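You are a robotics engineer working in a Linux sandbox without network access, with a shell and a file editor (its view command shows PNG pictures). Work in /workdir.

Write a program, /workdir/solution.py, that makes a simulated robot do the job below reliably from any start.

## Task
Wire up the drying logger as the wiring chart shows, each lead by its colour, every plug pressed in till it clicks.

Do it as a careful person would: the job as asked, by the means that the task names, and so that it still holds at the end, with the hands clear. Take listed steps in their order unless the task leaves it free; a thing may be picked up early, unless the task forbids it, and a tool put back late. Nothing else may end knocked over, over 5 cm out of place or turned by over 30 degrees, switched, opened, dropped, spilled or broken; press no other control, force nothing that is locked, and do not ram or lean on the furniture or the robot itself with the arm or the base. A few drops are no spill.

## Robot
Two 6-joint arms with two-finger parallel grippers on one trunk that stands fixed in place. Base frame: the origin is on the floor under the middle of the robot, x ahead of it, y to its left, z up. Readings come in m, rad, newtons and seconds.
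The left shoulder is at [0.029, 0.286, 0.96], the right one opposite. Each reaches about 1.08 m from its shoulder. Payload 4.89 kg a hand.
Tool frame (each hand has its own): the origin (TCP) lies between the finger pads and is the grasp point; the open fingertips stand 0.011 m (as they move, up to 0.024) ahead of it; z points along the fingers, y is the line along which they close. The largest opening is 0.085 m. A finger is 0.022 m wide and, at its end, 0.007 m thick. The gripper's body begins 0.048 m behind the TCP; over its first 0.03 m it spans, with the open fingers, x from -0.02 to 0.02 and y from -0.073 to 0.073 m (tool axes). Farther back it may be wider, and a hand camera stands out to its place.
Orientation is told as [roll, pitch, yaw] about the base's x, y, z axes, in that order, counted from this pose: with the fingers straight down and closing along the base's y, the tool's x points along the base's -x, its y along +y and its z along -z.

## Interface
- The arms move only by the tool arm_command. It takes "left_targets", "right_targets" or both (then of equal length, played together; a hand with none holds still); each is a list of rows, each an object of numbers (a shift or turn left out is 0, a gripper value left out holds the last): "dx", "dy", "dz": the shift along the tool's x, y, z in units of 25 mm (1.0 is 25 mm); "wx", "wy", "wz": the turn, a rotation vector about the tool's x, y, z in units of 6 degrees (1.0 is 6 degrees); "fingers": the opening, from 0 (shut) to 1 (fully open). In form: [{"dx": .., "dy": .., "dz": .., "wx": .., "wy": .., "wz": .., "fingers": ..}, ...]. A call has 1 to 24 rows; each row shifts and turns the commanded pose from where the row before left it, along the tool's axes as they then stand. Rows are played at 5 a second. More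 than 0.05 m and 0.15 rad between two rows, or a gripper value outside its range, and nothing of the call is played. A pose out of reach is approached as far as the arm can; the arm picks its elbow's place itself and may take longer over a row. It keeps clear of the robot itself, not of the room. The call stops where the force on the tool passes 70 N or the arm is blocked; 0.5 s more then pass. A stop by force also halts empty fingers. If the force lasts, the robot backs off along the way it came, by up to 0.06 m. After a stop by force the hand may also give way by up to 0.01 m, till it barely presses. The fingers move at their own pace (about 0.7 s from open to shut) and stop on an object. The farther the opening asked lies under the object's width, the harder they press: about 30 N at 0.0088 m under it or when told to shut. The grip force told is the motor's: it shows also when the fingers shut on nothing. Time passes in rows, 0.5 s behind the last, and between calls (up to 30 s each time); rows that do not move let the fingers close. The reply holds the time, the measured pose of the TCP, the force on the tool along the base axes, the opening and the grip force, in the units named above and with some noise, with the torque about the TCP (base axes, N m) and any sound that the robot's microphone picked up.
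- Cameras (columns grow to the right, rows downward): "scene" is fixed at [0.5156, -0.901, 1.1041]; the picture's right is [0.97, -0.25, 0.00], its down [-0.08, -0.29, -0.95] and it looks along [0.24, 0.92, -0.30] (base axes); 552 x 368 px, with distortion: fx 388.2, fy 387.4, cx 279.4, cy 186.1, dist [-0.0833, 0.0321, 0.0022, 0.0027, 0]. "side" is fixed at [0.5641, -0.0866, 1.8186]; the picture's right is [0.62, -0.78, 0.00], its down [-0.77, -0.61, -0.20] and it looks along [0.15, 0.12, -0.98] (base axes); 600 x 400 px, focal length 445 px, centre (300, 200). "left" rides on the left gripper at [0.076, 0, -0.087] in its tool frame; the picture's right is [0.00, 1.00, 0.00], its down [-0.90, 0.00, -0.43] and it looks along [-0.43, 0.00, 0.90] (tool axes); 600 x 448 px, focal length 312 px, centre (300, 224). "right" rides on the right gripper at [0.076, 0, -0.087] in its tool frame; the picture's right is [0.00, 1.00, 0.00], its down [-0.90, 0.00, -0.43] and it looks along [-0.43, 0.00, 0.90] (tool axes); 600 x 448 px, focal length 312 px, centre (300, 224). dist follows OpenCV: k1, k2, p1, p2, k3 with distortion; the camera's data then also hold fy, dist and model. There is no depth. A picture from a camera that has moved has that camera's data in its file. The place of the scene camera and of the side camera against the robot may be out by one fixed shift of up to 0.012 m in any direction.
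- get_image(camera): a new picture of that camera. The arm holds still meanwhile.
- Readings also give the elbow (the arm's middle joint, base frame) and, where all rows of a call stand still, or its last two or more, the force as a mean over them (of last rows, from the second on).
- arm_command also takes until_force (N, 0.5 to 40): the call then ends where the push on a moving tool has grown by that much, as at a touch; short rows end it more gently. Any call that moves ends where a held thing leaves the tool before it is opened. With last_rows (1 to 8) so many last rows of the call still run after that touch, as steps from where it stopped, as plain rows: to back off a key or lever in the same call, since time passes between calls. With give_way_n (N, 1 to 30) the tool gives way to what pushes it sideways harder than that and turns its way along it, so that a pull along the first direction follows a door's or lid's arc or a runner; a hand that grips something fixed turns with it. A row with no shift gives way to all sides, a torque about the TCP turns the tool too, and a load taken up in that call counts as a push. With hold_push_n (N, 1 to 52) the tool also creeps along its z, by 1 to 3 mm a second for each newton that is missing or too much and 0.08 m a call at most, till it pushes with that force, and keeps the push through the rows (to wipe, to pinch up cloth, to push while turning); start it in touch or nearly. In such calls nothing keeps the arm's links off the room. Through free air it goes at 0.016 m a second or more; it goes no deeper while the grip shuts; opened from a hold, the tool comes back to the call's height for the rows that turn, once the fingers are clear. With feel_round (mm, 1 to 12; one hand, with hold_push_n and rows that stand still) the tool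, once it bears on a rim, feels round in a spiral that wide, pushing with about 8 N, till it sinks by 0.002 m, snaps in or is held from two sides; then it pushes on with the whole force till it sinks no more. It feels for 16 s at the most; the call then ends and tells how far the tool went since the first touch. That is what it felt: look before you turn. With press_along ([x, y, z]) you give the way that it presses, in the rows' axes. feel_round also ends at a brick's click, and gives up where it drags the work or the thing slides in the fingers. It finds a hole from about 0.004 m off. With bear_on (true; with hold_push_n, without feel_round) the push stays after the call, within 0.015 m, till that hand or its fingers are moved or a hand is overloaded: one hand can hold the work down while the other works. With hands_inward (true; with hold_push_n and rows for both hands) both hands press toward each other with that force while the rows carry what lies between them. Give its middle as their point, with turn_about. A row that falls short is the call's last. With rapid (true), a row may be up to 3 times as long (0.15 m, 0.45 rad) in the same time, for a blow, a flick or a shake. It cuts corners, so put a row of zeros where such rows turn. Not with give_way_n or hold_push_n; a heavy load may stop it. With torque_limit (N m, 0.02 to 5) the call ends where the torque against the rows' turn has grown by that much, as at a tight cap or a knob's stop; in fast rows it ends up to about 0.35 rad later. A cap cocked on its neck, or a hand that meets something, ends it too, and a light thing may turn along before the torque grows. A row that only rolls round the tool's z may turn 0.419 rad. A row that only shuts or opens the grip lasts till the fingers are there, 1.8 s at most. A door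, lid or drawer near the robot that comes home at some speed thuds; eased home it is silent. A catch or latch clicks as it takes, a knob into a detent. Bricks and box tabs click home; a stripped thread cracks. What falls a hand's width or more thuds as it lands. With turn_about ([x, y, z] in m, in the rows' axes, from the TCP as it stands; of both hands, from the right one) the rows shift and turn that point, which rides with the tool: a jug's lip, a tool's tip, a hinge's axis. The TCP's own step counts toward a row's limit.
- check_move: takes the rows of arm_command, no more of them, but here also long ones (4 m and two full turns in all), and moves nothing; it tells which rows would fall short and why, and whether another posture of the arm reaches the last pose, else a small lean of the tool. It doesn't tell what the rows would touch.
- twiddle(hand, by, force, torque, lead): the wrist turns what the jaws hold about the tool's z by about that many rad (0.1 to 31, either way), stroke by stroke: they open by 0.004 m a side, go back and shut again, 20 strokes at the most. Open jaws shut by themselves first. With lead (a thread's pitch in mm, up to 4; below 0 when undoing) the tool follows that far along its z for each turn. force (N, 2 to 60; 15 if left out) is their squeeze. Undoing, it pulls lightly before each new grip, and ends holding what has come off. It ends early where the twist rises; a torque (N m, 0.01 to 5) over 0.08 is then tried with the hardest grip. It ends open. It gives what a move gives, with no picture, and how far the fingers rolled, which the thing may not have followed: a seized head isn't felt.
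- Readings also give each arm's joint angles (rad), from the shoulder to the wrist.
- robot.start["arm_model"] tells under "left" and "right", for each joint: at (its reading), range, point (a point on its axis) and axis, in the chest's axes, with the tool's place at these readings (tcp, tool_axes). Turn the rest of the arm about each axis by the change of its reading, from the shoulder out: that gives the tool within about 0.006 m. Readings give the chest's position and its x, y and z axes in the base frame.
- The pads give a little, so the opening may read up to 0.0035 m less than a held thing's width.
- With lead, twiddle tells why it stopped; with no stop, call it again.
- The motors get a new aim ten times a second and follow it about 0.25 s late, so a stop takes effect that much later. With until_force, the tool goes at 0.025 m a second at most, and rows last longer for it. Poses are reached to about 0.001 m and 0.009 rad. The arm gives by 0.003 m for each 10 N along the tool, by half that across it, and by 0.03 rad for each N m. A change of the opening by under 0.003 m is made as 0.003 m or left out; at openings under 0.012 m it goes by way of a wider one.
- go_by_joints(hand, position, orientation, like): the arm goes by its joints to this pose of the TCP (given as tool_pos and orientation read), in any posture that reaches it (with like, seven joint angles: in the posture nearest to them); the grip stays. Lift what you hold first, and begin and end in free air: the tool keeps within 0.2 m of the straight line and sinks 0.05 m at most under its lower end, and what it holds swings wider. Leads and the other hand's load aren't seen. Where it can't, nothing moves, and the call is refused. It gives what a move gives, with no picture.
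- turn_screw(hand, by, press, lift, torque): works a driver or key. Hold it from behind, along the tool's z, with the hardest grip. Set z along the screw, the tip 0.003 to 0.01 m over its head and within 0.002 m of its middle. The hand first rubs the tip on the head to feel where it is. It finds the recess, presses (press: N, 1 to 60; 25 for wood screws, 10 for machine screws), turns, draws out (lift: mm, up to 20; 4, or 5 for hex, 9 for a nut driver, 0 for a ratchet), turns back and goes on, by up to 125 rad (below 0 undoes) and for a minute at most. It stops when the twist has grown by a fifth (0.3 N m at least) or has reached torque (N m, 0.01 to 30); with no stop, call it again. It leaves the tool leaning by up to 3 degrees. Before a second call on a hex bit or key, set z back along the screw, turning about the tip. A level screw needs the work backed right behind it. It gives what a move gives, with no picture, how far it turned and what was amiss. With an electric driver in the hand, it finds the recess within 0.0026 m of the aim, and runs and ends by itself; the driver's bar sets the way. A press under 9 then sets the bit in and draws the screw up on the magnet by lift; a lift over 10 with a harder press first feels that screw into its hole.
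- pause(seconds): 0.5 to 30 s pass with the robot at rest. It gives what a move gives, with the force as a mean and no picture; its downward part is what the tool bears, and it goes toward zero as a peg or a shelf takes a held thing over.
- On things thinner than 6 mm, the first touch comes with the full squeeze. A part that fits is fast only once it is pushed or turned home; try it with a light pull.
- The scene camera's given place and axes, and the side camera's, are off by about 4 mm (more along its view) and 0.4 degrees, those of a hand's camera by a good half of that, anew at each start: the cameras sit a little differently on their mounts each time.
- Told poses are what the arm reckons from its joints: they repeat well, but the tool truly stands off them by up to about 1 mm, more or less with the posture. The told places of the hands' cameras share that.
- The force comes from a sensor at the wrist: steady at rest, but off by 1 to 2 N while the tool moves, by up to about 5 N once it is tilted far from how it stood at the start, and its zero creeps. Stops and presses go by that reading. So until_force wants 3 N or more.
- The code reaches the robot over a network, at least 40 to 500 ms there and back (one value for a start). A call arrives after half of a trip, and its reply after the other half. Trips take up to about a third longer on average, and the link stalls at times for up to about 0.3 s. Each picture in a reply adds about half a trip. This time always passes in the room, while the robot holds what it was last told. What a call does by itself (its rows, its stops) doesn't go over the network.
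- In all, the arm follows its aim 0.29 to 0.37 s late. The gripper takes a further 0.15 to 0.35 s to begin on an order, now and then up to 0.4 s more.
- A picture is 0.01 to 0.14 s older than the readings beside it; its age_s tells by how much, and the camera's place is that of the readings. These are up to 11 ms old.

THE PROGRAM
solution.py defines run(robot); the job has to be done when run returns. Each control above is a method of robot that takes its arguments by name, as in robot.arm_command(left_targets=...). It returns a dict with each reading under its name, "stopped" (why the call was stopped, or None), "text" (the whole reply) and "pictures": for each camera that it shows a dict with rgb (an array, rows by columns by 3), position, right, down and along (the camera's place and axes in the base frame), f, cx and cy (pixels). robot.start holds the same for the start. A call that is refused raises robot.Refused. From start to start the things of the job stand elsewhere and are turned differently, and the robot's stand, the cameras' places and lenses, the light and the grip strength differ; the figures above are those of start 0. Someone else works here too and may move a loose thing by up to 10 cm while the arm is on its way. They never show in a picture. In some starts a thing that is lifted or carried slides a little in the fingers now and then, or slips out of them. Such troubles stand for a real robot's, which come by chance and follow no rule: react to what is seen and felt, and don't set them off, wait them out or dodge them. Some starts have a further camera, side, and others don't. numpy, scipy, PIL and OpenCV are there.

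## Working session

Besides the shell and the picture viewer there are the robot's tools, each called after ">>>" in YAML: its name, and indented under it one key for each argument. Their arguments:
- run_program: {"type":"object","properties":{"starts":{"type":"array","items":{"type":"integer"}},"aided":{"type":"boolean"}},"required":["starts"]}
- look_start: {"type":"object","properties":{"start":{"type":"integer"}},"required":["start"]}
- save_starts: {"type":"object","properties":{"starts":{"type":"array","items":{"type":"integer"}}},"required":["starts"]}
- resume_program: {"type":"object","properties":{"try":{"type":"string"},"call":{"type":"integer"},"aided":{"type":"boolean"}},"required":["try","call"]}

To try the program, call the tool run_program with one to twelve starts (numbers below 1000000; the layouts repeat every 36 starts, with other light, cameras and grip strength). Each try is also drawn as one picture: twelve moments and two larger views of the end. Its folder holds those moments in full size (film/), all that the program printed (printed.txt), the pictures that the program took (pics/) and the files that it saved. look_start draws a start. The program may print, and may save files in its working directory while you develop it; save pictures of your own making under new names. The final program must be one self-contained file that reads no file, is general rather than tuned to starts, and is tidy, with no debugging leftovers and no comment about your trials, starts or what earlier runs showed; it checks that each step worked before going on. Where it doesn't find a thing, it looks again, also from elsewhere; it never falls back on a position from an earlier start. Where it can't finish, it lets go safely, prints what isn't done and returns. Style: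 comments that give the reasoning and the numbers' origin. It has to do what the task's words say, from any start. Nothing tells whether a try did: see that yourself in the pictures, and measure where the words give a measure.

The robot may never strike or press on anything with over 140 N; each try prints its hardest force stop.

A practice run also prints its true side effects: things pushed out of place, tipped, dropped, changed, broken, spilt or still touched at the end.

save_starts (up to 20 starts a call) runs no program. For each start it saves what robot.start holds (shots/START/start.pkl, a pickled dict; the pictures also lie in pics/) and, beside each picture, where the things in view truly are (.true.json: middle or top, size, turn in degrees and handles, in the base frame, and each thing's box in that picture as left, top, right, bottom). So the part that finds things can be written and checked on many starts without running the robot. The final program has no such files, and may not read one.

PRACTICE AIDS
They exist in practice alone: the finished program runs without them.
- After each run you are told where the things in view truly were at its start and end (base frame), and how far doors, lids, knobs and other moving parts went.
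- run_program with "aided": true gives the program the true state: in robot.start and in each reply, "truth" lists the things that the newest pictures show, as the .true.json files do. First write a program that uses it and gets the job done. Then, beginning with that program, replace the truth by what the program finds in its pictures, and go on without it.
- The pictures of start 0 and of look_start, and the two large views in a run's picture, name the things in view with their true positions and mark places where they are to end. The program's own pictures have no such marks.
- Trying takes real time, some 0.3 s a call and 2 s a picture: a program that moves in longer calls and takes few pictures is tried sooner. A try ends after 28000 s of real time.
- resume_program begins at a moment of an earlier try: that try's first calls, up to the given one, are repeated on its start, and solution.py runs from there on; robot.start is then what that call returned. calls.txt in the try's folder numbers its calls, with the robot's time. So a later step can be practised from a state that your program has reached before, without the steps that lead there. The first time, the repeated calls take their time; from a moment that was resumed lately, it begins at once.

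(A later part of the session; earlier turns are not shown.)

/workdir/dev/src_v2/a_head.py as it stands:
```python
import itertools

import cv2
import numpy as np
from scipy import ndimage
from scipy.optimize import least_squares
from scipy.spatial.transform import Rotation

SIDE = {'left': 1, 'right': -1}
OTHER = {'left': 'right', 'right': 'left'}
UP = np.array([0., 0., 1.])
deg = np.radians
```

```bash
cd /workdir && ls && ls src dev && wc -l src/* && cat dev/build.sh && cat src/a_head.py src/b_motion.py
```

```text
__pycache__
dev
log.txt
pics
runs
shots
solution.py
src
start0
v
dev:
aided.py
base.py
build.sh
collect.py
crop.py
data.py
e1.py
e2.py
e3.py
e4.py
fake.py
k1.py
m1.py
m2.py
m3.py
park.py
sheet.py
src_v1
src_v2
src_v3
summ.py
survey.py
t_askew.py
t_bias.py
t_bias2.py
t_bias3.py
t_board.py
t_cross.py
t_decide.py
t_hook.py
t_kin.py
t_link.py
t_plugs.py
t_reach.py
t_shift.py
t_top.py
v1.py
v2.py
v3.py
v4.py
v5.py
v6.py
v7.py
v8.py
v9.py
x1.py
x2.py
x3.py
x_look.py
x_off.py
x_stuck.py

src:
a_head.py
b_motion.py
c_camera.py
d_board.py
e_leads.py
g_job.py
   27 src/a_head.py
  187 src/b_motion.py
   56 src/c_camera.py
   93 src/d_board.py
  201 src/e_leads.py
  698 src/g_job.py
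 1262 total
#!/bin/bash
# dev: with logging (and extra files); final: without
cd /workdir
if [ "$1" = final ]; then cat src/*.py | grep -v 'log(' > solution.py; else cat src/*.py dev/aided.py "$@" > solution.py; fi
python -m py_compile solution.py && wc -l solution.py
"""Wires up the drying logger: five leads, ten plugs.

The hand cameras find the row of sockets and the leads. Each hand takes one plug of a lead, so the
cord never drags. The fingers lean by 45 degrees as they grip; half a turn of the wrist then swings
the pin from level to straight down. The pin is felt into its hole and pressed till it clicks.
Plugs that lie crowded, crossed or out of reach are first moved to a better place.

Lengths are in metres, angles in radians, forces in newtons, places in the base frame.
"""
import itertools
from functools import partial

import cv2
import numpy as np
from scipy import ndimage
from scipy.optimize import least_squares
from scipy.spatial.transform import Rotation

SIDE = {'left': 1, 'right': -1}
OTHER = {'left': 'right', 'right': 'left'}
UP = np.array([0., 0., 1.])
deg = np.radians


class Trouble(Exception):
    """A step did not work."""


# ---------------------------------------------------------------- arms

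FINGERS_DOWN = np.diag([-1., 1., -1.])
FULL_OPENING = 0.085
ROLL_LIMIT = 3.03  # just short of the last joint's range of 3.054 in the arm model


def turn(axis, angle):
    return cv2.Rodrigues(np.multiply(axis, angle, dtype=float))[0]


def heading(azimuth):
    return np.array([np.cos(azimuth), np.sin(azimuth), 0.])


def wrap(angle):
    return (angle + np.pi) % (2 * np.pi) - np.pi


def axes_of(aim):
    """Tool axes of an aim [x, y, z, azimuth, lean, roll].

    The fingers lean from straight down toward the azimuth. At roll 0 the camera rides under the
    leaning hand, at roll +-pi on top of it. Aims are interpolated number by number, so the sign
    of the roll decides which way round the wrist goes.
    """
    azimuth, lean, roll = aim[3:]
    return turn(UP, azimuth) @ turn([0, -1, 0], lean) @ FINGERS_DOWN @ turn(UP, roll)


def aim_at(place, azimuth, lean, roll, point=(0., 0., 0.)):
    """The aim that puts a point given in tool axes at a place."""
    aim = np.r_[place, azimuth, lean, roll].astype(float)
    aim[:3] -= axes_of(aim) @ point
    return aim


def raised(aim, height):
    return aim + [0, 0, height, 0, 0, 0]


class Posture:
    """Where the links of an arm are at an aim, in closed form; lengths from the arm model."""

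    def __init__(self, hand, aim):
        mirror = np.array([1., SIDE[hand], 1.])
        aim = aim * np.r_[mirror, SIDE[hand], 1, SIDE[hand]]  # the right arm mirrors the left
        tcp, (x, y, z) = aim[:3], axes_of(aim).T
        shoulder = np.array([0.06, 0.42, 0.96])
        wrist = tcp - 0.242 * z
        dx, dy = (wrist - shoulder)[:2]
        plane = np.arctan2(dy, dx) + np.arcsin(0.134 / np.hypot(dx, dy))
        outward = heading(plane + np.pi / 2)
        link = np.cross(z, outward)
        self.bend = np.linalg.norm(link)  # 0 at the wrist's singularity
        link /= self.bend
        unrolled = axes_of(aim * [1, 1, 1, 1, 1, 0])[:, 1]
        self.roll = np.arctan2(-unrolled @ link, unrolled @ np.cross(link, z)) - aim[5]
        knuckle = wrist - 0.1 * link
        forearm = knuckle + 0.127 * outward
        self.stretch = np.linalg.norm(forearm - shoulder)
        way = (forearm - shoulder) / self.stretch
        along = min(0.425, (0.425 ** 2 - 0.392 ** 2 + self.stretch ** 2) / (2 * self.stretch))
        elbow = shoulder + along * way + np.sqrt(0.425 ** 2 - along ** 2) * np.cross(way, outward)
        # Balls that cover the hand (opened a third) and the arm; radii estimated from pictures.
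        balls = [(tcp + 0.004 * z, 0.03), (tcp - 0.05 * z, 0.05), (tcp - 0.1 * z, 0.05),
                 (tcp + 0.085 * x - 0.098 * z, 0.034), (tcp + 0.05 * x - 0.11 * z, 0.025),
                 (tcp - 0.15 * z, 0.045), (tcp - 0.2 * z, 0.045), (wrist - 0.015 * z, 0.058),
                 (wrist - 0.05 * link, 0.048), (knuckle - 0.015 * link, 0.058),
                 (knuckle + 0.06 * outward, 0.048), (forearm - 0.015 * outward, 0.058)]
        balls += [(forearm + k * (elbow - forearm), 0.055) for k in np.linspace(0.15, 1, 6)]
        self.centres = np.array([centre for centre, _ in balls]) * mirror
        self.radii = np.array([radius for _, radius in balls])

    def reachable(self):
        """Short of the full stretch of 0.817 m, off the wrist's singularity and within the roll's range."""
        return self.stretch < 0.805 and self.bend > 0.3 and abs(self.roll) < ROLL_LIMIT

    def gap(self, other):
        apart = np.linalg.norm(self.centres[:, None] - other.centres[None], axis=2)
        return (apart - self.radii[:, None] - other.radii[None]).min()


def within_roll(hand, aim):
    """The aim, rolled back as far as the last joint's range asks."""
    roll = Posture(hand, aim).roll
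    return aim + [0, 0, 0, 0, 0, SIDE[hand] * (roll - np.clip(roll, -ROLL_LIMIT, ROLL_LIMIT))]


class Arms:
    """Moves the two hands along aims and keeps the newest readings."""

    def __init__(self, robot):
        self.robot = robot
        self.reading = robot.start
        self.clicks = 0
        self.sprung = {hand: np.zeros(3) for hand in SIDE}  # how far the commanded pose is ahead in a push
        self.aim = {}
        for hand in SIDE:  # the hands start with their fingers down
            place, axes = self.pose(hand)
            self.aim[hand] = np.r_[place, np.arctan2(-axes[0, 1], axes[1, 1]), 0, 0]

    def pose(self, hand):
        told = Rotation.from_euler('xyz', self.reading[hand + '_orientation']).as_matrix()
        return np.array(self.reading[hand + '_tool_pos']), told @ FINGERS_DOWN

    def point(self, hand, in_tool):
        place, axes = self.pose(hand)
        return place + axes @ in_tool

    def force(self, hand):
        return np.array(self.reading[hand + '_ft_force'])

    def opening(self, hand):
        return self.reading[hand + '_gripper_width']

    def path(self, legs, pace=0.04):
        """Both hands' aims, row by row, through legs; a leg is {hand: aim}, pace a row's length."""
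        steps = [dict(self.aim)]
        for leg in legs:
            start = steps[-1]
            change = {hand: leg.get(hand, aim) - aim for hand, aim in start.items()}
            count = int(np.ceil(max(max(np.linalg.norm(c[:3]) / pace, np.abs(c[3:]).sum() / 0.13)
                                    for c in change.values())))
            steps += [{hand: start[hand] + change[hand] * k / count for hand in SIDE} for k in range(1, count + 1)]
        return steps

    def go(self, *legs, pace=0.04, fingers=None, **options):
        """Goes through legs and tells whether it got to their end.

        The rows start from the measured pose, which takes out what earlier moves left over.
        """
        steps = [{hand: within_roll(hand, aim) for hand, aim in step.items()} for step in self.path(legs, pace)]
        rows = {hand: [] for hand in SIDE if any(hand in leg for leg in legs)}
        poses = {hand: (self.pose(hand)[0] + self.sprung[hand], self.pose(hand)[1]) for hand in rows}
        for step in steps[1:] or steps:
            spins = {hand: Rotation.from_matrix(poses[hand][1].T @ axes_of(step[hand])).as_rotvec() for hand in rows}
            shifts = {hand: step[hand][:3] - poses[hand][0] for hand in rows}
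            # A row may hold 0.05 m and 0.15 rad at the most.
            parts = 1 + int(max(max(np.linalg.norm(shifts[h]) / 0.049, np.linalg.norm(spins[h]) / 0.148) for h in rows))
            for hand, _ in itertools.product(rows, range(parts)):
                place, axes = poses[hand]
                rows[hand].append(row_of(axes.T @ shifts[hand] / parts, spins[hand] / parts, fingers))
                poses[hand] = place + shifts[hand] / parts, axes @ turn(spins[hand], 1 / parts)
        # To fall a little short of the end does no harm.
        done = self.play(rows, **options) or not self.reading['stopped'] and self.distance(steps[-1]) < 0.02
        self.aim = steps[-1] if done else min(steps, key=self.distance)
        self.sprung.update({hand: np.zeros(3) for hand in rows})
        return done

    def distance(self, aims):
        """How far the hands stand from some aims; a turn counts with a lever of 0.1 m."""
        return sum(np.linalg.norm(aim[:3] - self.pose(hand)[0]) + 0.1 * np.linalg.norm(axes_of(aim) - self.pose(hand)[1])
                   for hand, aim in aims.items())

    def nudge(self, hand, shift, pace=0.002, **options):
        """Shifts the commanded pose, so that a push which the tool has built up stays."""
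        count = 1 + int(np.linalg.norm(shift) / pace)
        place, axes = self.pose(hand)
        done = self.play({hand: [row_of(axes.T @ shift / count, np.zeros(3))] * count}, **options)
        self.aim[hand] = np.r_[self.pose(hand)[0], self.aim[hand][3:]]
        # After a stop by force the hand gives way, and the commanded pose with it.
        self.sprung[hand] = place + self.sprung[hand] + shift - self.pose(hand)[0] if done else np.zeros(3)
        return done

    def grip(self, hands, opening):
        self.play({hand: [{'fingers': opening / FULL_OPENING}] for hand in hands})

    def play(self, rows, **options):
        for first in range(0, len(next(iter(rows.values()))), 24):
            part = {hand + '_targets': some[first:first + 24] for hand, some in rows.items()}
            try:
                self.reading = self.robot.arm_command(**part, **options)
            except self.robot.Refused as refusal:
                raise Trouble(f'a move was refused: {refusal}') from refusal
            self.clicks += any(sound in str(self.reading.get('heard')) for sound in ('snap', 'click'))
            if self.reading['stopped'] or 'out of reach' in self.reading['text']:
                return False
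        return True


def row_of(shift, spin, opening=None):
    row = dict(zip(('dx', 'dy', 'dz', 'wx', 'wy', 'wz'), map(float, np.r_[shift / 0.025, spin / deg(6)])))
    if opening is not None:
        row['fingers'] = opening / FULL_OPENING
    return row
```

```bash
cd /workdir && cat src/g_job.py
```

```text
# ---------------------------------------------------------------- the job

# The wiring chart behind the logger: each lead's two sockets, by the hand that serves them.
CHART = {'green': {'left': 'BOOK', 'right': 'IN 1'}, 'blue': {'left': 'AIR', 'right': 'IN 4'},
         'white': {'left': 'IN 3', 'right': 'DRIP'}, 'yellow': {'left': 'OUT 1', 'right': 'FAN'},
         'red': {'left': 'OUT 2', 'right': 'ALARM'}}
ROW_MIDDLE = -0.022  # to the left of the logger's middle; the robot stands about in front of it
LEAN = deg(45)
PIN = np.array([np.sin(LEAN), 0., np.cos(LEAN)])  # the way a held plug points, in tool axes
# Points of the fingers in tool axes: they are 22 mm wide and, nearly shut, end 24 mm ahead of the TCP.
FINGERTIP = np.array([0., 0., 0.0235])
CORNER = np.array([-0.011, 0., 0.0235])  # lowest while a plug is picked up
HEEL = np.array([0.011, 0., 0.024])  # lowest while it is plugged in
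GRIP_BACK = 0.008  # the grip is on the body's rear half, so that the fingers stay above the socket
GRIPPED = (-0.014, -0.002)  # the stretch of a plug beside which the fingers come down
PICK_OPENING = 0.024  # 5 mm of play on either side of a plug
SLACK = 16  # degrees; within that play the closing pads turn a plug into line
PIN_LENGTH = 0.014
STIFFNESS = 1700  # N/m, of an arm that pushes down in the slanting posture
SAFE = 0.2  # height of travel over the table; the board's parts are 12 cm high at the most
STRIP = -0.08  # wired cords hang down to this far in front of the sockets
ROUNDS = 40  # five leads, and ample turns for tidying and second tries


class Job:
    def __init__(self, robot):
        self.robot, self.arms, self.board = robot, Arms(robot), Board()
        self.table = None
        self.held = {}  # by hand: the tip of its plug in tool axes
        self.taken_at = {}  # by hand: the aim at which it gripped
        self.free_force = {}  # by hand: the force that it reads over a socket, touching nothing
        self.entered = set()  # the hands whose pin is in a hole
        self.plugged, self.clicked = set(), set()  # sockets
        self.tries, self.mishaps = dict.fromkeys(COLOURS, 0), dict.fromkeys(COLOURS, 0)

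    def open_sockets(self, colour):
        return {hand: name for hand, name in CHART[colour].items() if name not in self.plugged}

    @property
    def row_middle(self):
        return self.board.pose[1] + ROW_MIDDLE

    def middle(self, colour):
        """The y half way between a lead's sockets."""
        return np.mean([self.board.socket(name)[1] for name in CHART[colour].values()])

    # ---- moving

    def fits_room(self, posture):
        """Whether an arm reaches and stays off the table, the board's parts and the shelves at the sides."""
        x, y, z = (posture.centres[1:] - self.board.pose[:3]).T
        r = posture.radii[1:]
        shelves = (x + r > -0.42) & (np.abs(y - ROW_MIDDLE) + r > 0.58)
        table = (x + r > -0.3) & (z - r < 0.002)
        parts = (x + r > 0.03) & (z - r < 0.12)
        return posture.reachable() and not (shelves | table | parts).any()

    def can(self, hand, *aims):
        """Whether a hand gets to some grips, and to the places over them."""
        return all(self.fits_room(Posture(hand, raised(aim, height))) for aim in aims for height in (0, 0.07))

    def move(self, *legs, **options):
        if not self.arms.go(*legs, **options):
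            raise Trouble(f"a move was stopped: {self.arms.reading['stopped'] or 'out of reach'}")
        self.check_grips()

    def check_grips(self):
        for hand in self.held:
            if not self.holds_plug(hand):
                raise Trouble(f'the {hand} hand has lost its plug')

    def holds_plug(self, hand):
        return 0.0105 < self.arms.opening(hand) < 0.0145  # the body is 13 mm wide, the boot under 9

    def travel(self, goals, **options):
        """Goes up, across and down: both hands at once where they keep 2 cm apart, else in turn."""
        def legs(hands):
            up, across = ({h: raised(aims[h], max(self.board.table + SAFE - aims[h][2], 0)) for h in hands}
                          for aims in (self.arms.aim, goals))
            return [up, across, {h: goals[h] for h in hands}]

        def gap(route):
            steps = self.arms.path(route)[1:]
            return min([0.02] + [Posture('left', s['left']).gap(Posture('right', s['right'])) for s in steps])

        route = legs(goals)
        if gap(route) < 0.02:
            in_turn = [[leg for hand in order for leg in legs([hand])] for order in itertools.permutations(goals)]
            route = max([route] + in_turn, key=gap)
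            if gap(route) < 0:
                raise Trouble("the arms are in each other's way")
        self.move(*route, **options)

    def mirrored(self, ahead, aside, height, azimuth=0, lean=0, roll=0):
        """Aims for both hands, given for the left one from the row's middle; angles in degrees."""
        return {hand: np.r_[self.board.pose[:3] + [ahead, ROW_MIDDLE + aside * s, height],
                            deg([azimuth * s, lean, roll * s])] for hand, s in SIDE.items()}

    def parking(self):
        """High and to the side, where an arm leaves the whole table to the other."""
        return self.mirrored(-0.11, 0.42, 0.45, 10, 20, 120)

    def make_way(self, goal, hand):
        """Takes one hand to a goal while the other goes out of its way."""
        self.travel({**self.parking(), hand: goal}, fingers=PICK_OPENING)

    # ---- looking

    def look(self, hand):
        picture = self.robot.get_image(camera=hand)['pictures'][hand]
        return View(hand, picture, self.board.mount[hand])

    def look_from(self, *legs):
        self.move(*legs, fingers=PICK_OPENING)
        return [self.look(hand) for hand in SIDE]

    def survey(self):
        """Finds the row of sockets from above, then measures it and the cameras from all working postures."""
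        views = []
        for lookouts in ([(0.73, 0.22, 1.05), (0.83, 0.28, 0.93)], [(0.8, 0.14, 0.98), (0.8, 0.36, 0.98)],
                         [(0.7, 0.3, 0.98), (0.87, 0.18, 1.)]):
            for x, y, z in lookouts:
                views += self.look_from({hand: np.array([x, y * s, z, 0, 0, 0]) for hand, s in SIDE.items()})
            if self.board.locate(views) > 0.45:
                break
        else:
            raise Trouble('the sockets were not found')
        views += self.look_from(self.mirrored(-0.085, 0.13, 0.19, -20, 25))
        views += self.look_from(self.mirrored(-0.085, 0.16, 0.13, 0, 45))
        views += self.look_from(self.mirrored(-0.125, 0.2, 0.21, 0, 45), self.mirrored(-0.125, 0.2, 0.21, 5, 45, 180),
                                self.mirrored(-0.085, 0.14, 0.11, 0, 45, 180))
        for view in views:
            self.board.add(view, 0.009)
        if len({name for _, name, _ in self.board.sightings}) < 8:
            raise Trouble('too few sockets were seen')
        self.board.fit()
        log('board', self.board.pose, 'score', self.board.locate.__func__(copy.copy(self.board), views[:4]), len(self.board.sightings), len({name for _, name, _ in self.board.sightings}))

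    def overview(self):
        """Maps the table, from further places till all loose plugs are seen; checks the plugged ones too."""
        views = []
        # The first lookout shows the loops that hang over the table's edge, the second the plugs and sockets.
        for lookouts in ([(-0.245, 0.22), (-0.12, 0.22)], [(-0.11, 0.35)], [(-0.13, 0.13)], [(-0.19, 0.38)]):
            for ahead, aside in lookouts:
                self.travel(self.mirrored(ahead, aside, 0.29), fingers=PICK_OPENING)
                views += [self.look(hand) for hand in SIDE]
            empty = {name for name in self.plugged for view in views[-2:]
                     if find_ring(view, self.board.socket(name), 0.002) is not None}
            if empty: log('EMPTY', empty)
            self.plugged -= empty
            self.clicked -= empty
            loose = [colour for colour in COLOURS if self.open_sockets(colour)]
            self.table = Table(views, self.board, loose)
            if all(len(self.table.plugs[colour]) >= len(self.open_sockets(colour)) for colour in loose):
                break
        # From afar a bright cord outshines a dark one that lies on it, so crossings get a closer look.
        for _ in range(6):
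            places = [(x, y) for x, y in self.table.meetings(0.28) if x < self.board.pose[0] + STRIP]
            if not places:
                break
            x, y = places[0]
            hand = 'left' if y > self.row_middle else 'right'
            self.make_way(np.r_[min(x + 0.09, self.board.pose[0] - 0.1), y, self.board.table + 0.12, 0, 0, 0], hand)
            views.append(self.look(hand))
            self.table = Table(views, self.board, loose)

    def sight(self, hand, plug, reach):
        """Finds a plug again from close by, since it may have been moved; gives it and the table there."""
        view = self.look(hand)
        table = Table([view], self.board, [plug.colour])
        for seen in sorted(table.plugs[plug.colour], key=lambda p: np.linalg.norm(p.centre - plug.centre)):
            if np.linalg.norm(seen.centre - plug.centre) < reach:
                table.refine(seen, view)
                return seen, table
        raise Trouble(f'a {plug.colour} plug is not where it was')

    # ---- planning grips

    def slant_aim(self, hand, plug, off=0, lean=LEAN):
        """The grip for plugging in: from behind, the camera on top, the fingers' corner on the table."""
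        corner = np.r_[plug.centre[:2], self.board.table] - GRIP_BACK * heading(plug.azimuth)
        return aim_at(corner, plug.azimuth + off, lean, np.pi * SIDE[hand], CORNER)

    def slant_grip(self, hand, plug, slack=SLACK):
        """That grip, turned off the plug's line as little as the arm's reach allows, or None."""
        for off in sorted(range(-slack, slack + 1, 2), key=abs):
            aim = self.slant_aim(hand, plug, deg(off))
            if self.can(hand, aim):
                return aim
        return None

    def top_aim(self, plug, half_turns):
        """A grip from straight above; after an odd count of half turns the camera is ahead of the plug."""
        return aim_at(np.r_[plug.centre[:2], self.board.table], 0, 0, half_turns * np.pi - plug.azimuth, FINGERTIP)

    def top_grip(self, hand, plug, goal):
        """Aims that take a plug from above and put it down at a goal, turned the short way, or None."""
        goal = Plug(goal.colour, goal.centre, plug.azimuth + wrap(goal.azimuth - plug.azimuth))
        options = [(self.top_aim(plug, count), self.top_aim(goal, count)) for count in range(-2, 3)]
        options.sort(key=lambda aims: abs(aims[0][5]) + abs(aims[1][5]))
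        return next((aims for aims in options if self.can(hand, *aims)), None)

    def mover(self, plug, goal):
        """The hand that can shift a plug to a goal, the nearer one first, or None."""
        hands = sorted(SIDE, key=lambda hand: -SIDE[hand] * (plug.centre[1] + goal.centre[1]))
        return next((hand for hand in hands if self.top_grip(hand, plug, goal)), None)

    def better_place(self, hand, plug, partner):
        """The nearest clear place where a hand takes a plug with ease, on its side of the partner."""
        options = []
        for ahead, aside, twist in itertools.product(np.arange(-0.2, STRIP - 0.01, 0.02), span(0.3, 0.02),
                                                     deg(span(60, 15))):
            goal = Plug(plug.colour, [self.board.pose[0] + ahead, plug.centre[1] + aside, plug.centre[2]],
                        plug.azimuth + twist)
            # Once it is let go, the springy cord undoes two thirds of a twist; and a plug that is
            # moved sideways swings round the lead's bend as if on an arm of 0.3 m.
            landed = goal.turned(plug.offset(goal.centre)[1] / 0.3 - 0.65 * twist)
            way = goal.centre - partner
            # Room for a finger between the two plugs, and slack in the cord.
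            if way[1] * SIDE[hand] > 0.045 and np.linalg.norm(way) < 0.24 and abs(landed.azimuth) < deg(50):
                effort = np.linalg.norm(goal.centre - plug.centre) / 0.1 + abs(twist) / deg(60)
                options.append((effort + self.table.clutter(landed, 0.027) / 20, goal, landed))
        for _, goal, landed in sorted(options, key=lambda option: option[0]):
            easy = all(self.slant_grip(hand, landed.turned(deg(off)), 0) is not None for off in (-4, 4))
            if easy and self.mover(plug, goal):
                return goal
        return None

    def free_places(self, colour, hands):
        """Clear places where some hands grip a lead's plugs with ease."""
        # Two hands have room side by side before the row's middle. One alone stays before the lead's
        # sockets, as the other plug may be home.
        middle, leeway, apart = (self.middle(colour), 0.06, 0) if len(hands) == 1 else (self.row_middle, 0.1, 0.085)
        options = []
        for aside, azimuth in itertools.product(span(leeway, 0.02), deg(span(40, 10))):
            places = {hand: Plug(colour, [self.board.pose[0] - 0.13, middle + aside + apart * SIDE[hand],
                                          self.board.table + AXIS_HEIGHT], azimuth) for hand in hands}
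            if all(self.can(hand, self.slant_aim(hand, plug), self.top_aim(plug, SIDE[hand]))
                   for hand, plug in places.items()):
                clutter = sum(self.table.clutter(plug, 0.04) for plug in places.values())
                options.append((clutter + 300 * (abs(aside) + abs(azimuth)), places))
        if not options:
            raise Trouble(f'there is no place for the {colour} lead')
        return min(options, key=lambda option: option[0])[1]

    # ---- picking up and putting down

    def close(self, hand, tip):
        self.arms.grip([hand], 0)
        log('  grip', self.arms.opening(hand), self.arms.reading[hand + '_grip_force'])
        if not self.holds_plug(hand):
            self.arms.grip([hand], PICK_OPENING)
            raise Trouble(f'the {hand} hand missed its plug')
        self.held[hand], self.taken_at[hand] = tip, self.arms.aim[hand]

    def let_go(self, hands, opening=PICK_OPENING):
        self.arms.grip(hands, opening)
        for hand in hands:
            self.held.pop(hand, None)
            self.entered.discard(hand)

    def set_down(self, aims, *legs, opening=PICK_OPENING):
        """Goes through legs, lowers the hands till they touch or reach their aims, and lets go."""
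        self.move(*legs, {hand: raised(aim, 0.018) for hand, aim in aims.items()}, pace=0.02)
        for hand, aim in aims.items():
            self.arms.go({hand: raised(aim, 0.002)}, pace=0.003, until_force=5)
        self.let_go(list(aims), opening)

    def take_from_above(self, hand, plug, aim):
        """Grips a plug from straight above, after a look from close by."""
        # The camera rides 76 mm along the tool's x; from here it sees the plug clear of the fingers.
< truncated lines 274-426 >
...1)
            if depth >= 0.006:
                self.entered.add(hand)
                return
        raise Trouble('a plug did not find its hole')

    def bear_down(self, hand, clicks, travel):
        """Pushes down in steps till one step past the click, or by a travel; gives the greatest force.

        A step adds 10 N at the most, so five reach the 45 N that a tight plug may want. The click
        can come 2 mm short of the seat, hence the last step. A push from the side would wedge the
        pin in its hole, so each step gives way to half of it.
        """
        arms, forces = self.arms, []
        lowest = arms.pose(hand)[0][2] - travel
        for step in range(5):
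            last = arms.clicks > clicks and step > 0
            sideways = (arms.force(hand) - self.free_force[hand])[:2]
            arms.nudge(hand, np.r_[sideways / 2, -10] / STIFFNESS)
            forces.append(arms.force(hand)[2])
            log('  bear', hand, '%.1f' % (1000 * (arms.pose(hand)[0][2] - lowest)), forces[-1], arms.opening(hand), arms.reading.get('heard') or '', (arms.force(hand) - self.free_force[hand])[:2])
            if last or arms.pose(hand)[0][2] < lowest:
                break
        return max(forces)

    def press_shoulder(self, hand, socket, clicks):
        """Presses on the top of a plug's body, 28 mm over the socket, with the fingers round the boot."""
        arms = self.arms
        above = aim_at(socket + 0.04 * UP, *arms.aim[hand][3:], HEEL)
        self.move({hand: np.r_[arms.aim[hand][:2], above[2:]]}, {hand: above}, pace=0.005)
        arms.grip([hand], 0.0085)
        arms.nudge(hand, -0.016 * UP, until_force=5)
        log('  SHOULDER', hand, np.round((arms.point(hand, HEEL) - socket) * 1000, 1), arms.force(hand), arms.opening(hand))
        self.bear_down(hand, clicks, 0.012)
        arms.grip([hand], PICK_OPENING)

    def press_home(self, hand, socket, name):
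        """Presses an entered plug in till it clicks, and lets go of it."""
        arms, clicks = self.arms, self.arms.clicks
        start = arms.force(hand)[2]
        force = self.bear_down(hand, clicks, PIN_LENGTH + 0.002 - self.depth(hand, socket))
        if arms.clicks == clicks and force - start < 8:
            raise Trouble('a plug tipped over beside its hole')
        slid = self.depth(hand, socket) > PIN_LENGTH + 0.002
        self.let_go([hand])
        self.plugged.add(name)
        # The pads hold some 25 N by friction. Where they slid, the plug may not be home.
        for attempt in range(3):
            if arms.clicks == clicks or (slid and attempt == 0):
                self.press_shoulder(hand, socket, clicks)
        if arms.clicks > clicks:
            self.clicked.add(name)
        else: log('NO CLICK', hand)

    def back_off(self, hands):
        """Draws open fingers back along themselves, out from under the cords, then up."""
        if hands:
            back = {h: self.arms.aim[h] - np.r_[0.06 * axes_of(self.arms.aim[h])[:, 2], 0, 0, 0] for h in hands}
            self.move(back, pace=0.012)
            self.move({hand: aim + [-0.08, 0, 0.1, 0, 0, 0] for hand, aim in back.items()}, pace=0.025)

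    def plug_in(self, colour):
        """Plugs in what the hands hold of a lead."""
        hands, sockets = list(self.held), self.carry(colour)
        # Both pins go in before either is pressed: till then the lead can still be laid down again.
        for hand in hands:
            self.enter(hand, sockets[hand])
        try:
            for hand in hands:
                self.press_home(hand, sockets[hand], CHART[colour][hand])
        finally:
            self.back_off([hand for hand in hands if hand not in self.held])

    def wire(self, plugs):
        """Wires a lead whose loose plugs lie well, given as {hand: plug} in the order of picking."""
        for take, (hand, plug) in zip((self.take_first, self.take_second), plugs.items()):
            take(hand, plug)
        self.plug_in(plug.colour)

    def wire_askew(self, hand, plug, aim, goal):
        """Wires one plug that points any way: taken from above, turned round to a goal and gripped anew."""
        log('askew', hand, plug, goal, np.degrees(aim[5]))
        self.take_from_above(hand, plug, aim)
        put = self.top_aim(goal, SIDE[hand])
        # The fingers only loosen while they lean over, so the springy cord cannot turn the plug back.
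        self.set_down({hand: put}, {hand: raised(self.arms.aim[hand], 0.06)}, {hand: raised(put, 0.06)}, opening=0.016)
        self.move(*[{hand: raised(self.slant_aim(hand, goal, 0, lean), 0.002)} for lean in deg([15, 30, 45])])
        self.seize(hand, goal, self.slant_aim(hand, goal))
        self.plug_in(plug.colour)

    # ---- after a mishap

    def lay_down(self, colour, hands):
        """Puts a lead that some hands still hold back on the table, where it is easy to take again."""
        hand = hands[0]
        height, _, lean, roll = self.arms.aim[hand][2:]
        upturned = lean > 0 and abs(roll) < deg(90)
        if len(hands) == 1:
            self.travel({OTHER[hand]: self.parking()[OTHER[hand]]})
            if lean == 0 or not upturned and height < self.board.table + 0.07:  # hardly lifted
                self.set_down({hand: self.taken_at[hand]})
                return
        ready, rolled = self.turning_aims(hands, colour)
        puts = {hand: self.slant_aim(hand, plug) for hand, plug in self.free_places(colour, hands).items()}
        # Coming in from behind lays the cord out behind the plugs and draws a lost plug off the board.
        self.set_down(puts, self.lifted(hands), *([rolled] if upturned else []), ready,
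                      {hand: put + [-0.1, 0, 0.15, 0, 0, 0] for hand, put in puts.items()})

    def recover(self, colour):
        """Frees the hands without dropping anything."""
        arms = self.arms
        hands = [hand for hand in self.held if arms.opening(hand) > 0.003]  # a cord counts too
        entered = {hand: raised(arms.aim[hand], 0.03) for hand in self.entered}
        self.held, self.entered = {}, set()
        try:
            if entered:
                self.move(entered, pace=0.004)
            if hands:
                self.lay_down(colour, hands)
        except Trouble:
            log('LAST RESORT')
            for hand in hands:  # straight down, on whatever lies below
                arms.nudge(hand, (self.board.table - arms.point(hand, FINGERTIP)[2]) * UP, 0.005, until_force=5)
                self.let_go([hand])

    # ---- deciding

    def ends(self, colour):
        """A lead's loose plugs by hand; seen along its U, the left plug is the left hand's."""
        plugs, hands = self.table.plugs[colour], list(self.open_sockets(colour))
        if len(hands) == len(plugs) == 2:
            chord, bulge = plugs[1].centre - plugs[0].centre, self.table.centroid(colour) - plugs[0].centre
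            to_the_left = chord[1] if abs(chord[1]) > 0.04 else np.cross(chord, bulge)[2]
            plugs = plugs[::-1] if to_the_left > 0 else plugs
        return dict(zip(hands, plugs))

    def faults(self, colour):
        """How badly each loose plug of a lead lies for its hand, in the order of picking; 0 is well."""
        ends, mishaps = self.ends(colour), self.mishaps[colour]
        middle = np.mean([plug.centre[1] for plug in ends.values()])
        order = sorted(ends, key=lambda hand: SIDE[hand] * middle)  # the hand that has to reach across first
        if abs(middle) < 0.08 and (self.slant_grip(order[0], ends[order[0]], 8) is None or mishaps % 3 == 2):
            order.reverse()
        faults = {}
        for hand in order:
            plug = ends[hand]
            crowding = self.table.crowding(plug, GRIPPED)
            # As a rule only the first plug must be in reach as it lies; pulling on it turns the second.
            # The close view may differ by some degrees from this one.
            out_of_reach = self.slant_grip(hand, plug, SLACK - 4 if hand == order[0] or mishaps else 60) is None
            # Of two crowded plugs, the less crowded is the easier to move away.
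            faults[hand] = ((crowding > 15) * (1 + 15 / (crowding + 1)) + out_of_reach
                            + max(abs(plug.azimuth) - deg(60), 0))
        return faults

    def crossings(self, colours):
        """Shifts that unhook two leads which lie over each other by turns, the shortest first.

        At a crossing, the upper lead's plug goes over the lower one's and down on its other side.
        """
        legs = {plug: self.table.leg(plug) for colour in colours for plug in self.table.plugs[colour]}
        over = {}  # how far along its leg one plug's cord crosses the end of another's leg
        for (upper, leg), (lower, lower_leg) in itertools.permutations(legs.items(), 2):
            misses = np.linalg.norm(leg - lower_leg[-1], axis=1)
            if upper.colour != lower.colour and misses.min() < 0.009:
                over[upper, lower] = misses.argmin()
        shifts = []
        for upper, lower in sorted(over, key=lambda pair: over[pair] + len(legs[pair[1]])):
            if not any(self.table.shows(lower.colour, legs[plug][-1]) for plug in self.table.plugs[upper.colour]):
                continue  # the upper lead lies under a third one, and comes free with that
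            side = -np.sign(lower.offset(upper.centre)[1])
            places = lower.points(span(0.05, 0.01), side * np.arange(0.024, 0.045, 0.003)).reshape(-1, 3)
            goals = [Plug(upper.colour, place, lower.azimuth) for place in places
                     if -0.22 < place[0] - self.board.pose[0] < -0.07]  # on the table, short of the board
            # The plug keeps its distance from the crossing, so that the rest of its cord stays.
            crossing = legs[lower][-1]
            goals.sort(key=lambda goal: self.table.clutter(goal, 0.022) / 1000
                       + abs(np.linalg.norm(goal.centre - crossing) - np.linalg.norm(upper.centre - crossing)))
            if goals and self.tries[upper.colour] < 3 and self.mover(upper, goals[0]):
                shifts.append((upper, goals[0]))
        return shifts

    def tend(self, colour):
        """The action that wires a free lead or puts one of its plugs right, or None."""
        ends, faults = self.ends(colour), self.faults(colour)
        if not any(faults.values()):
            return partial(self.wire, {hand: ends[hand] for hand in faults})
        if len(ends) == 1:
            return self.single_out(*next(iter(ends.items())))
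        for hand in sorted((hand for hand in faults if faults[hand]), key=faults.get, reverse=True):
            goal = self.tries[colour] < 6 and self.better_place(hand, ends[hand], ends[OTHER[hand]].centre)
            if goal:
                return partial(self.shift, ends[hand], goal)
        return None

    def single_out(self, hand, plug):
        """The action that wires one plug however it lies, or prepares for that, or None."""
        if len(self.table.plugs[plug.colour]) < len(self.open_sockets(plug.colour)):
            # Its partner is hidden; hauling the lead across the table draws that out.
            way = np.sign(self.row_middle - plug.centre[1])
            goal = Plug(plug.colour, self.board.pose[:3] + [-0.17, ROW_MIDDLE + 0.25 * way, 0], deg(60) * way)
        else:
            goal = self.free_places(plug.colour, [hand])[hand]
            for aim in (self.top_aim(plug, count) for count in (-3, -1, 1, 3)):
                if self.can(hand, aim):
                    return partial(self.wire_askew, hand, plug, aim, goal)
        return partial(self.shift, plug, goal) if self.mover(plug, goal) else None

    def decide(self):
        """The next thing to do, as a colour and an action."""
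        table = self.table
        whole = [colour for colour, plugs in table.plugs.items() if len(plugs) >= len(self.open_sockets(colour))]
        covered = [colour for colour in whole if len(self.open_sockets(colour)) == 2 and not table.is_free(colour)]
        log('plugs', table.plugs, 'covered', covered, 'faults', {c: {h[0]: round(float(f), 1) for h, f in self.faults(c).items()} for c in whole if c not in covered})

        def urgency(colour, tidying):
            """First what is half wired or lies where wired cords will hang, then what is ready."""
            ahead = max(plug.centre[0] for plug in table.plugs[colour]) - self.board.pose[0]
            half_wired = len(self.open_sockets(colour)) == 1
            return ahead + 4 * half_wired + 2 * (ahead > STRIP) - tidying - 0.4 * self.mishaps[colour]

        options = [(urgency(colour, any(self.faults(colour).values())), colour, None)
                   for colour in whole if colour not in covered]
        options += [(urgency(plug.colour, 1.5), plug.colour, partial(self.shift, plug, goal))
                    for plug, goal in self.crossings(covered)[:1]]
        for _, colour, action in sorted(options, key=lambda option: option[0], reverse=True):
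            action = action or self.tend(colour)
            if action:
                return colour, action
        # What is left is tangled or lies badly. It goes plug by plug, the least buried first.
        ends = [end for colour in table.plugs for end in self.ends(colour).items()]
        ends.sort(key=lambda end: table.crowding(end[1], (-0.012, 0.012)) + 40 * self.mishaps[end[1].colour])
        for hand, plug in ends:
            action = self.single_out(hand, plug)
            if action:
                return plug.colour, action
        raise Trouble('no loose plug was found that a hand can take')

    def do(self):
        """Looks afresh before every action, and once more when all is wired."""
        self.survey()
        idle = 0
        for _ in range(ROUNDS):
            colour = None
            try:
                self.overview()
                if not self.table.plugs:
                    break
                log(f'--- step at call {self.robot.n}, clock', self.arms.reading['clock'])
                colour, action = self.decide()
                self.tries[colour] += 1
                action()
            except Trouble as trouble:
                print(f'Trying again: {trouble}.')
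                log('TROUBLE', colour, trouble); self.show('trouble')
                if colour:
                    self.mishaps[colour] += 1
                    self.recover(colour)
            idle = 0 if colour else idle + 1
            if idle == 3:
                break
        self.travel(self.parking())


def run(robot):
    job = Job(robot)
    try:
        job.do()
    except Trouble as trouble:
        print(f'Stopped: {trouble}.')
    missing = [f"the {colour} lead's plug in {name}" + (' did not click' if name in job.plugged else '')
               for colour, names in CHART.items() for name in names.values() if name not in job.clicked]
    print('Not done: ' + '; '.join(missing) + '.' if missing else 'All ten plugs clicked home.')
```

```bash
cd /workdir && sed -n 266,432p src/g_job.py
```

```text
        self.move(*legs, {hand: raised(aim, 0.018) for hand, aim in aims.items()}, pace=0.02)
        for hand, aim in aims.items():
            self.arms.go({hand: raised(aim, 0.002)}, pace=0.003, until_force=5)
        self.let_go(list(aims), opening)

    def take_from_above(self, hand, plug, aim):
        """Grips a plug from straight above, after a look from close by."""
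        # The camera rides 76 mm along the tool's x; from here it sees the plug clear of the fingers.
        self.make_way(raised(aim, 0.08) - np.r_[0.035 * axes_of(aim)[:, 0], 0, 0, 0], hand)
        seen, table = self.sight(hand, plug, 0.02)
        # The grip goes off centre where that keeps the fingers, 7 mm thick, off the plug's neighbours.
        aside = min(span(0.004, 0.002), key=lambda aside: 1000 * abs(aside) + sum(
            table.crowding(seen, (-0.011, 0.011), (aside + edge, aside + edge + 0.009)) for edge in (-0.02, 0.011)))
        shift = seen.centre + aside * heading(seen.azimuth + np.pi / 2) - plug.centre
        aim = aim + np.r_[shift[:2], 0, 0, 0, wrap(plug.azimuth - seen.azimuth)]
        self.move({hand: raised(aim, 0.018)}, pace=0.025)
        self.arms.go({hand: raised(aim, 0.001)}, pace=0.002, until_force=6)
        log('  top grip', aside, 'height', self.arms.point(hand, FINGERTIP)[2] - self.board.table)
        self.close(hand, FINGERTIP)

    def shift(self, plug, goal):
        """Moves one plug to a goal, just high enough to pass over the others."""
        hand = self.mover(plug, goal)
        log('shift', hand, plug, '->', goal)
        take, put = self.top_grip(hand, plug, goal)
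        self.take_from_above(hand, plug, take)
        self.set_down({hand: put}, {hand: raised(self.arms.aim[hand], 0.025)}, {hand: raised(put, 0.026)})

    def close_up(self, hand, plug):
        """The aim from which a hand looks at a plug: a feasible slant, drawn back and up."""
        aim = self.slant_grip(hand, plug, 90)
        if aim is None:
            raise Trouble(f'a {plug.colour} plug is out of reach')
        return raised(aim, 0.06) - np.r_[0.07 * heading(aim[3]), 0, 0, 0]

    def pick(self, hand, plug, table):
        """Comes down on a plug in the slanting grip and takes it."""
        aim = self.slant_grip(hand, plug)
        if aim is None or table.crowding(plug, GRIPPED) > 30:
            raise Trouble(f'a {plug.colour} plug lies badly')
        self.move({hand: raised(aim, 0.02)}, pace=0.025)
        self.arms.go({hand: raised(aim, 0.004)}, pace=0.004, until_force=6)
        self.seize(hand, plug, aim)

    def seize(self, hand, plug, aim):
        """Shuts the slanting fingers on a plug and lifts it off the table."""
        arms = self.arms
        # The pads need all of the plug's small height, so the fingers feel for the table first.
        arms.nudge(hand, -0.009 * UP, pace=0.001, until_force=4)
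        log('pick', hand, plug, 'off %.0f' % np.degrees(aim[3] - plug.azimuth), 'floor %.1f' % (1000 * (arms.point(hand, CORNER)[2] - self.board.table)))
        floor = np.clip(arms.point(hand, CORNER)[2], self.board.table - 0.0015, self.board.table + 0.0015)
        arms.go({hand: raised(aim, floor - self.board.table + 0.0006)})
        place, axes = arms.pose(hand)
        middle = np.r_[plug.centre[:2], floor + AXIS_HEIGHT] + GRIP_BACK * (heading(aim[3]) - heading(plug.azimuth))
        self.close(hand, axes.T @ (middle - place) * [1, 0, 1] + TIP * PIN)  # the pads centre it
        self.move({hand: raised(aim, 0.03)}, pace=0.012)

    def make_room(self, hand, plug, aims, apart):
        """Moves the hand that holds a plug so that the other has room for its aims; tells if it moved."""
        s, now = SIDE[hand], self.arms.aim[hand]
        postures = [Posture(OTHER[hand], raised(aim, height)) for aim in aims for height in (0, 0.06, 0.12, 0.18)]
        corner = now[:3] + axes_of(now) @ CORNER
        options = [] if apart else [(0, now)]
        for dx, dy, azimuth, roll in itertools.product((-0.04, 0, 0.04), np.arange(0, 0.25, 0.02), deg(span(45, 15)),
                                                       deg([180, 160, 140])):
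            place = np.r_[corner[:2] + [dx, dy * s], self.board.table + 0.035]
            # Within the cord's length and short of the board; turning the hand disturbs the lead least.
            if apart < np.linalg.norm(place - plug.centre) < 0.31 and place[0] < self.board.pose[0] - 0.07:
                cost = np.hypot(dx, dy) / 0.1 + 0.25 * abs(azimuth - now[3]) + 0.15 * (np.pi - roll) + 0.01
                options.append((cost, aim_at(place, azimuth, LEAN, roll * s, CORNER)))
        for cost, aim in sorted(options, key=lambda option: option[0]):
            posture = Posture(hand, aim)
            # A move drags the other plug a little, so it is made with room to spare.
            if self.fits_room(posture) and all(posture.gap(p) > (0.035 if cost else 0.012) for p in postures):
                if cost:
                    log('make room', hand, np.round(aim - now, 2))
                    self.move({hand: aim}, pace=0.015)
                return cost > 0
        raise Trouble('the hands have no room side by side')

    def take_first(self, hand, plug):
        self.make_way(self.close_up(hand, plug), hand)
        self.pick(hand, *self.sight(hand, plug, 0.02))

    def take_second(self, hand, plug):
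        """Takes a lead's other plug, looking at it again whenever the first hand has moved."""
        first, table = OTHER[hand], None
        for _ in range(8):
            # Pulling the first plug aside turns the second one's pin outward, which suits its hand.
            turned_in = table and self.slant_grip(hand, plug, 8) is None and plug.azimuth * SIDE[hand] < 0
            apart = np.linalg.norm(self.arms.point(first, CORNER) - plug.centre) + 0.03 if turned_in else 0
            watch = self.close_up(hand, plug)
            moved = self.make_room(first, plug, [watch, self.slant_grip(hand, plug, 90)], apart)
            if table and not moved:
                self.pick(hand, plug, table)
                return
            (self.move if table else self.travel)({hand: watch})
            plug, table = self.sight(hand, plug, 0.08)
        raise Trouble('the hands have no room side by side')

    # ---- plugging in

    def lifted(self, hands):
        return {hand: np.r_[self.arms.aim[hand][:2], self.board.table + SAFE, self.arms.aim[hand][3:]]
                for hand in hands}

    def turning_aims(self, hands, colour):
        """Aims before and after the wrists' half turn: apart for the cameras, yet the cord slack."""
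        near = 0.08 * (len(hands) == 1)  # one hand alone stays nearer to the lead's other end
        aside = self.middle(colour) - self.row_middle
        return [{hand: aims[hand] + [0, aside - near * SIDE[hand], 0, 0, 0, 0] for hand in hands}
                for aims in (self.mirrored(-0.12, 0.12, SAFE, 0, 45, 140), self.mirrored(-0.1, 0.14, SAFE, -10, 45))]

    def over(self, hand, place):
        """The aim that holds the pin upright, its tip at a place; the wrists turn outward to keep apart."""
        return aim_at(place, deg(-10) * SIDE[hand], LEAN, 0, self.held[hand])

    def carry(self, colour):
        """Brings the held plugs over their sockets; gives the sockets' places as seen from there."""
        sockets = {hand: self.board.socket(name) for hand, name in CHART[colour].items()}
        self.move(self.lifted(self.held), *self.turning_aims(self.held, colour), pace=0.025)
        self.move({hand: self.over(hand, sockets[hand] + 0.08 * UP) for hand in self.held}, pace=0.025)
        for hand in self.held:
            ring = find_ring(self.look(hand), sockets[hand], 0.003)
            log('ring', hand, None if ring is None else np.round((ring - sockets[hand]) * 1000, 1))
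            if ring is not None:  # a cord may hide it; then the survey's place holds
                sockets[hand] = ring
        self.move({hand: self.over(hand, sockets[hand] + 0.02 * UP) for hand in self.held}, pace=0.02)
        return sockets

    def depth(self, hand, socket):
        return (socket - self.arms.point(hand, self.held[hand]))[2]

    def push(self, hand, socket, depth, force, pace=0.001):
        """Pushes a plug down, to a depth or a force at the most; gives the depth reached."""
        self.arms.nudge(hand, (self.depth(hand, socket) - depth) * UP, pace=pace, until_force=force)
        log('  push', hand, force, np.round((self.arms.point(hand, self.held[hand]) - socket) * 1000, 1), self.arms.force(hand)[2], self.arms.reading.get('heard') or '')
        self.check_grips()
        return self.depth(hand, socket)

    def enter(self, hand, socket):
        """Feels a pin 6 mm deep into its hole."""
        frame = turn(UP, self.arms.aim[hand][3])
        # A touch beside the hole tells how far the plug really stands out of the fingers.
        self.move({hand: self.over(hand, socket + frame @ [0, 0.004, 0.014])}, pace=0.02)
        self.free_force[hand] = self.arms.force(hand)
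        self.held[hand] = self.held[hand] - self.push(hand, socket, 0.012, 5, 0.0015) * PIN
        # The hole catches a pin 1.5 mm off. The pads fix it sideways, so most tries lie fore and aft.
        for ahead, aside in [(0, 0), (-2, 0), (2, 0), (-4, 0), (4, 0), (0, 2), (0, -2), (-6, 0), (6, 0), (-8, 0), (8, 0)]:
            clear = raised(self.arms.aim[hand], max(self.depth(hand, socket) + 0.003, 0))
            self.move({hand: clear}, {hand: self.over(hand, socket + frame @ [ahead, aside, 3] / 1000)}, pace=0.004)
            depth = self.push(hand, socket, 0.01, 5)
            # A plug that leans jams in the hole's mouth, but it turns easily between the pads: after two
            # firmer pushes the hand goes one way, then the other, till the plug stands upright and sinks.
            for way in np.array([0] * 2 + [1] * 9 + [-1] * 16) * (-1 if ahead > 0 else 1):
                if not 0.0008 < depth < 0.006:
                    break
                if way:
                    log('  rock', way)
                    self.arms.nudge(hand, 0.002 * way * frame[:, 0], until_force=10)
                depth = self.push(hand, socket, 0.011, 11)
            if depth >= 0.006:
                self.entered.add(hand)
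                return
        raise Trouble('a plug did not find its hole')

    def bear_down(self, hand, clicks, travel):
```

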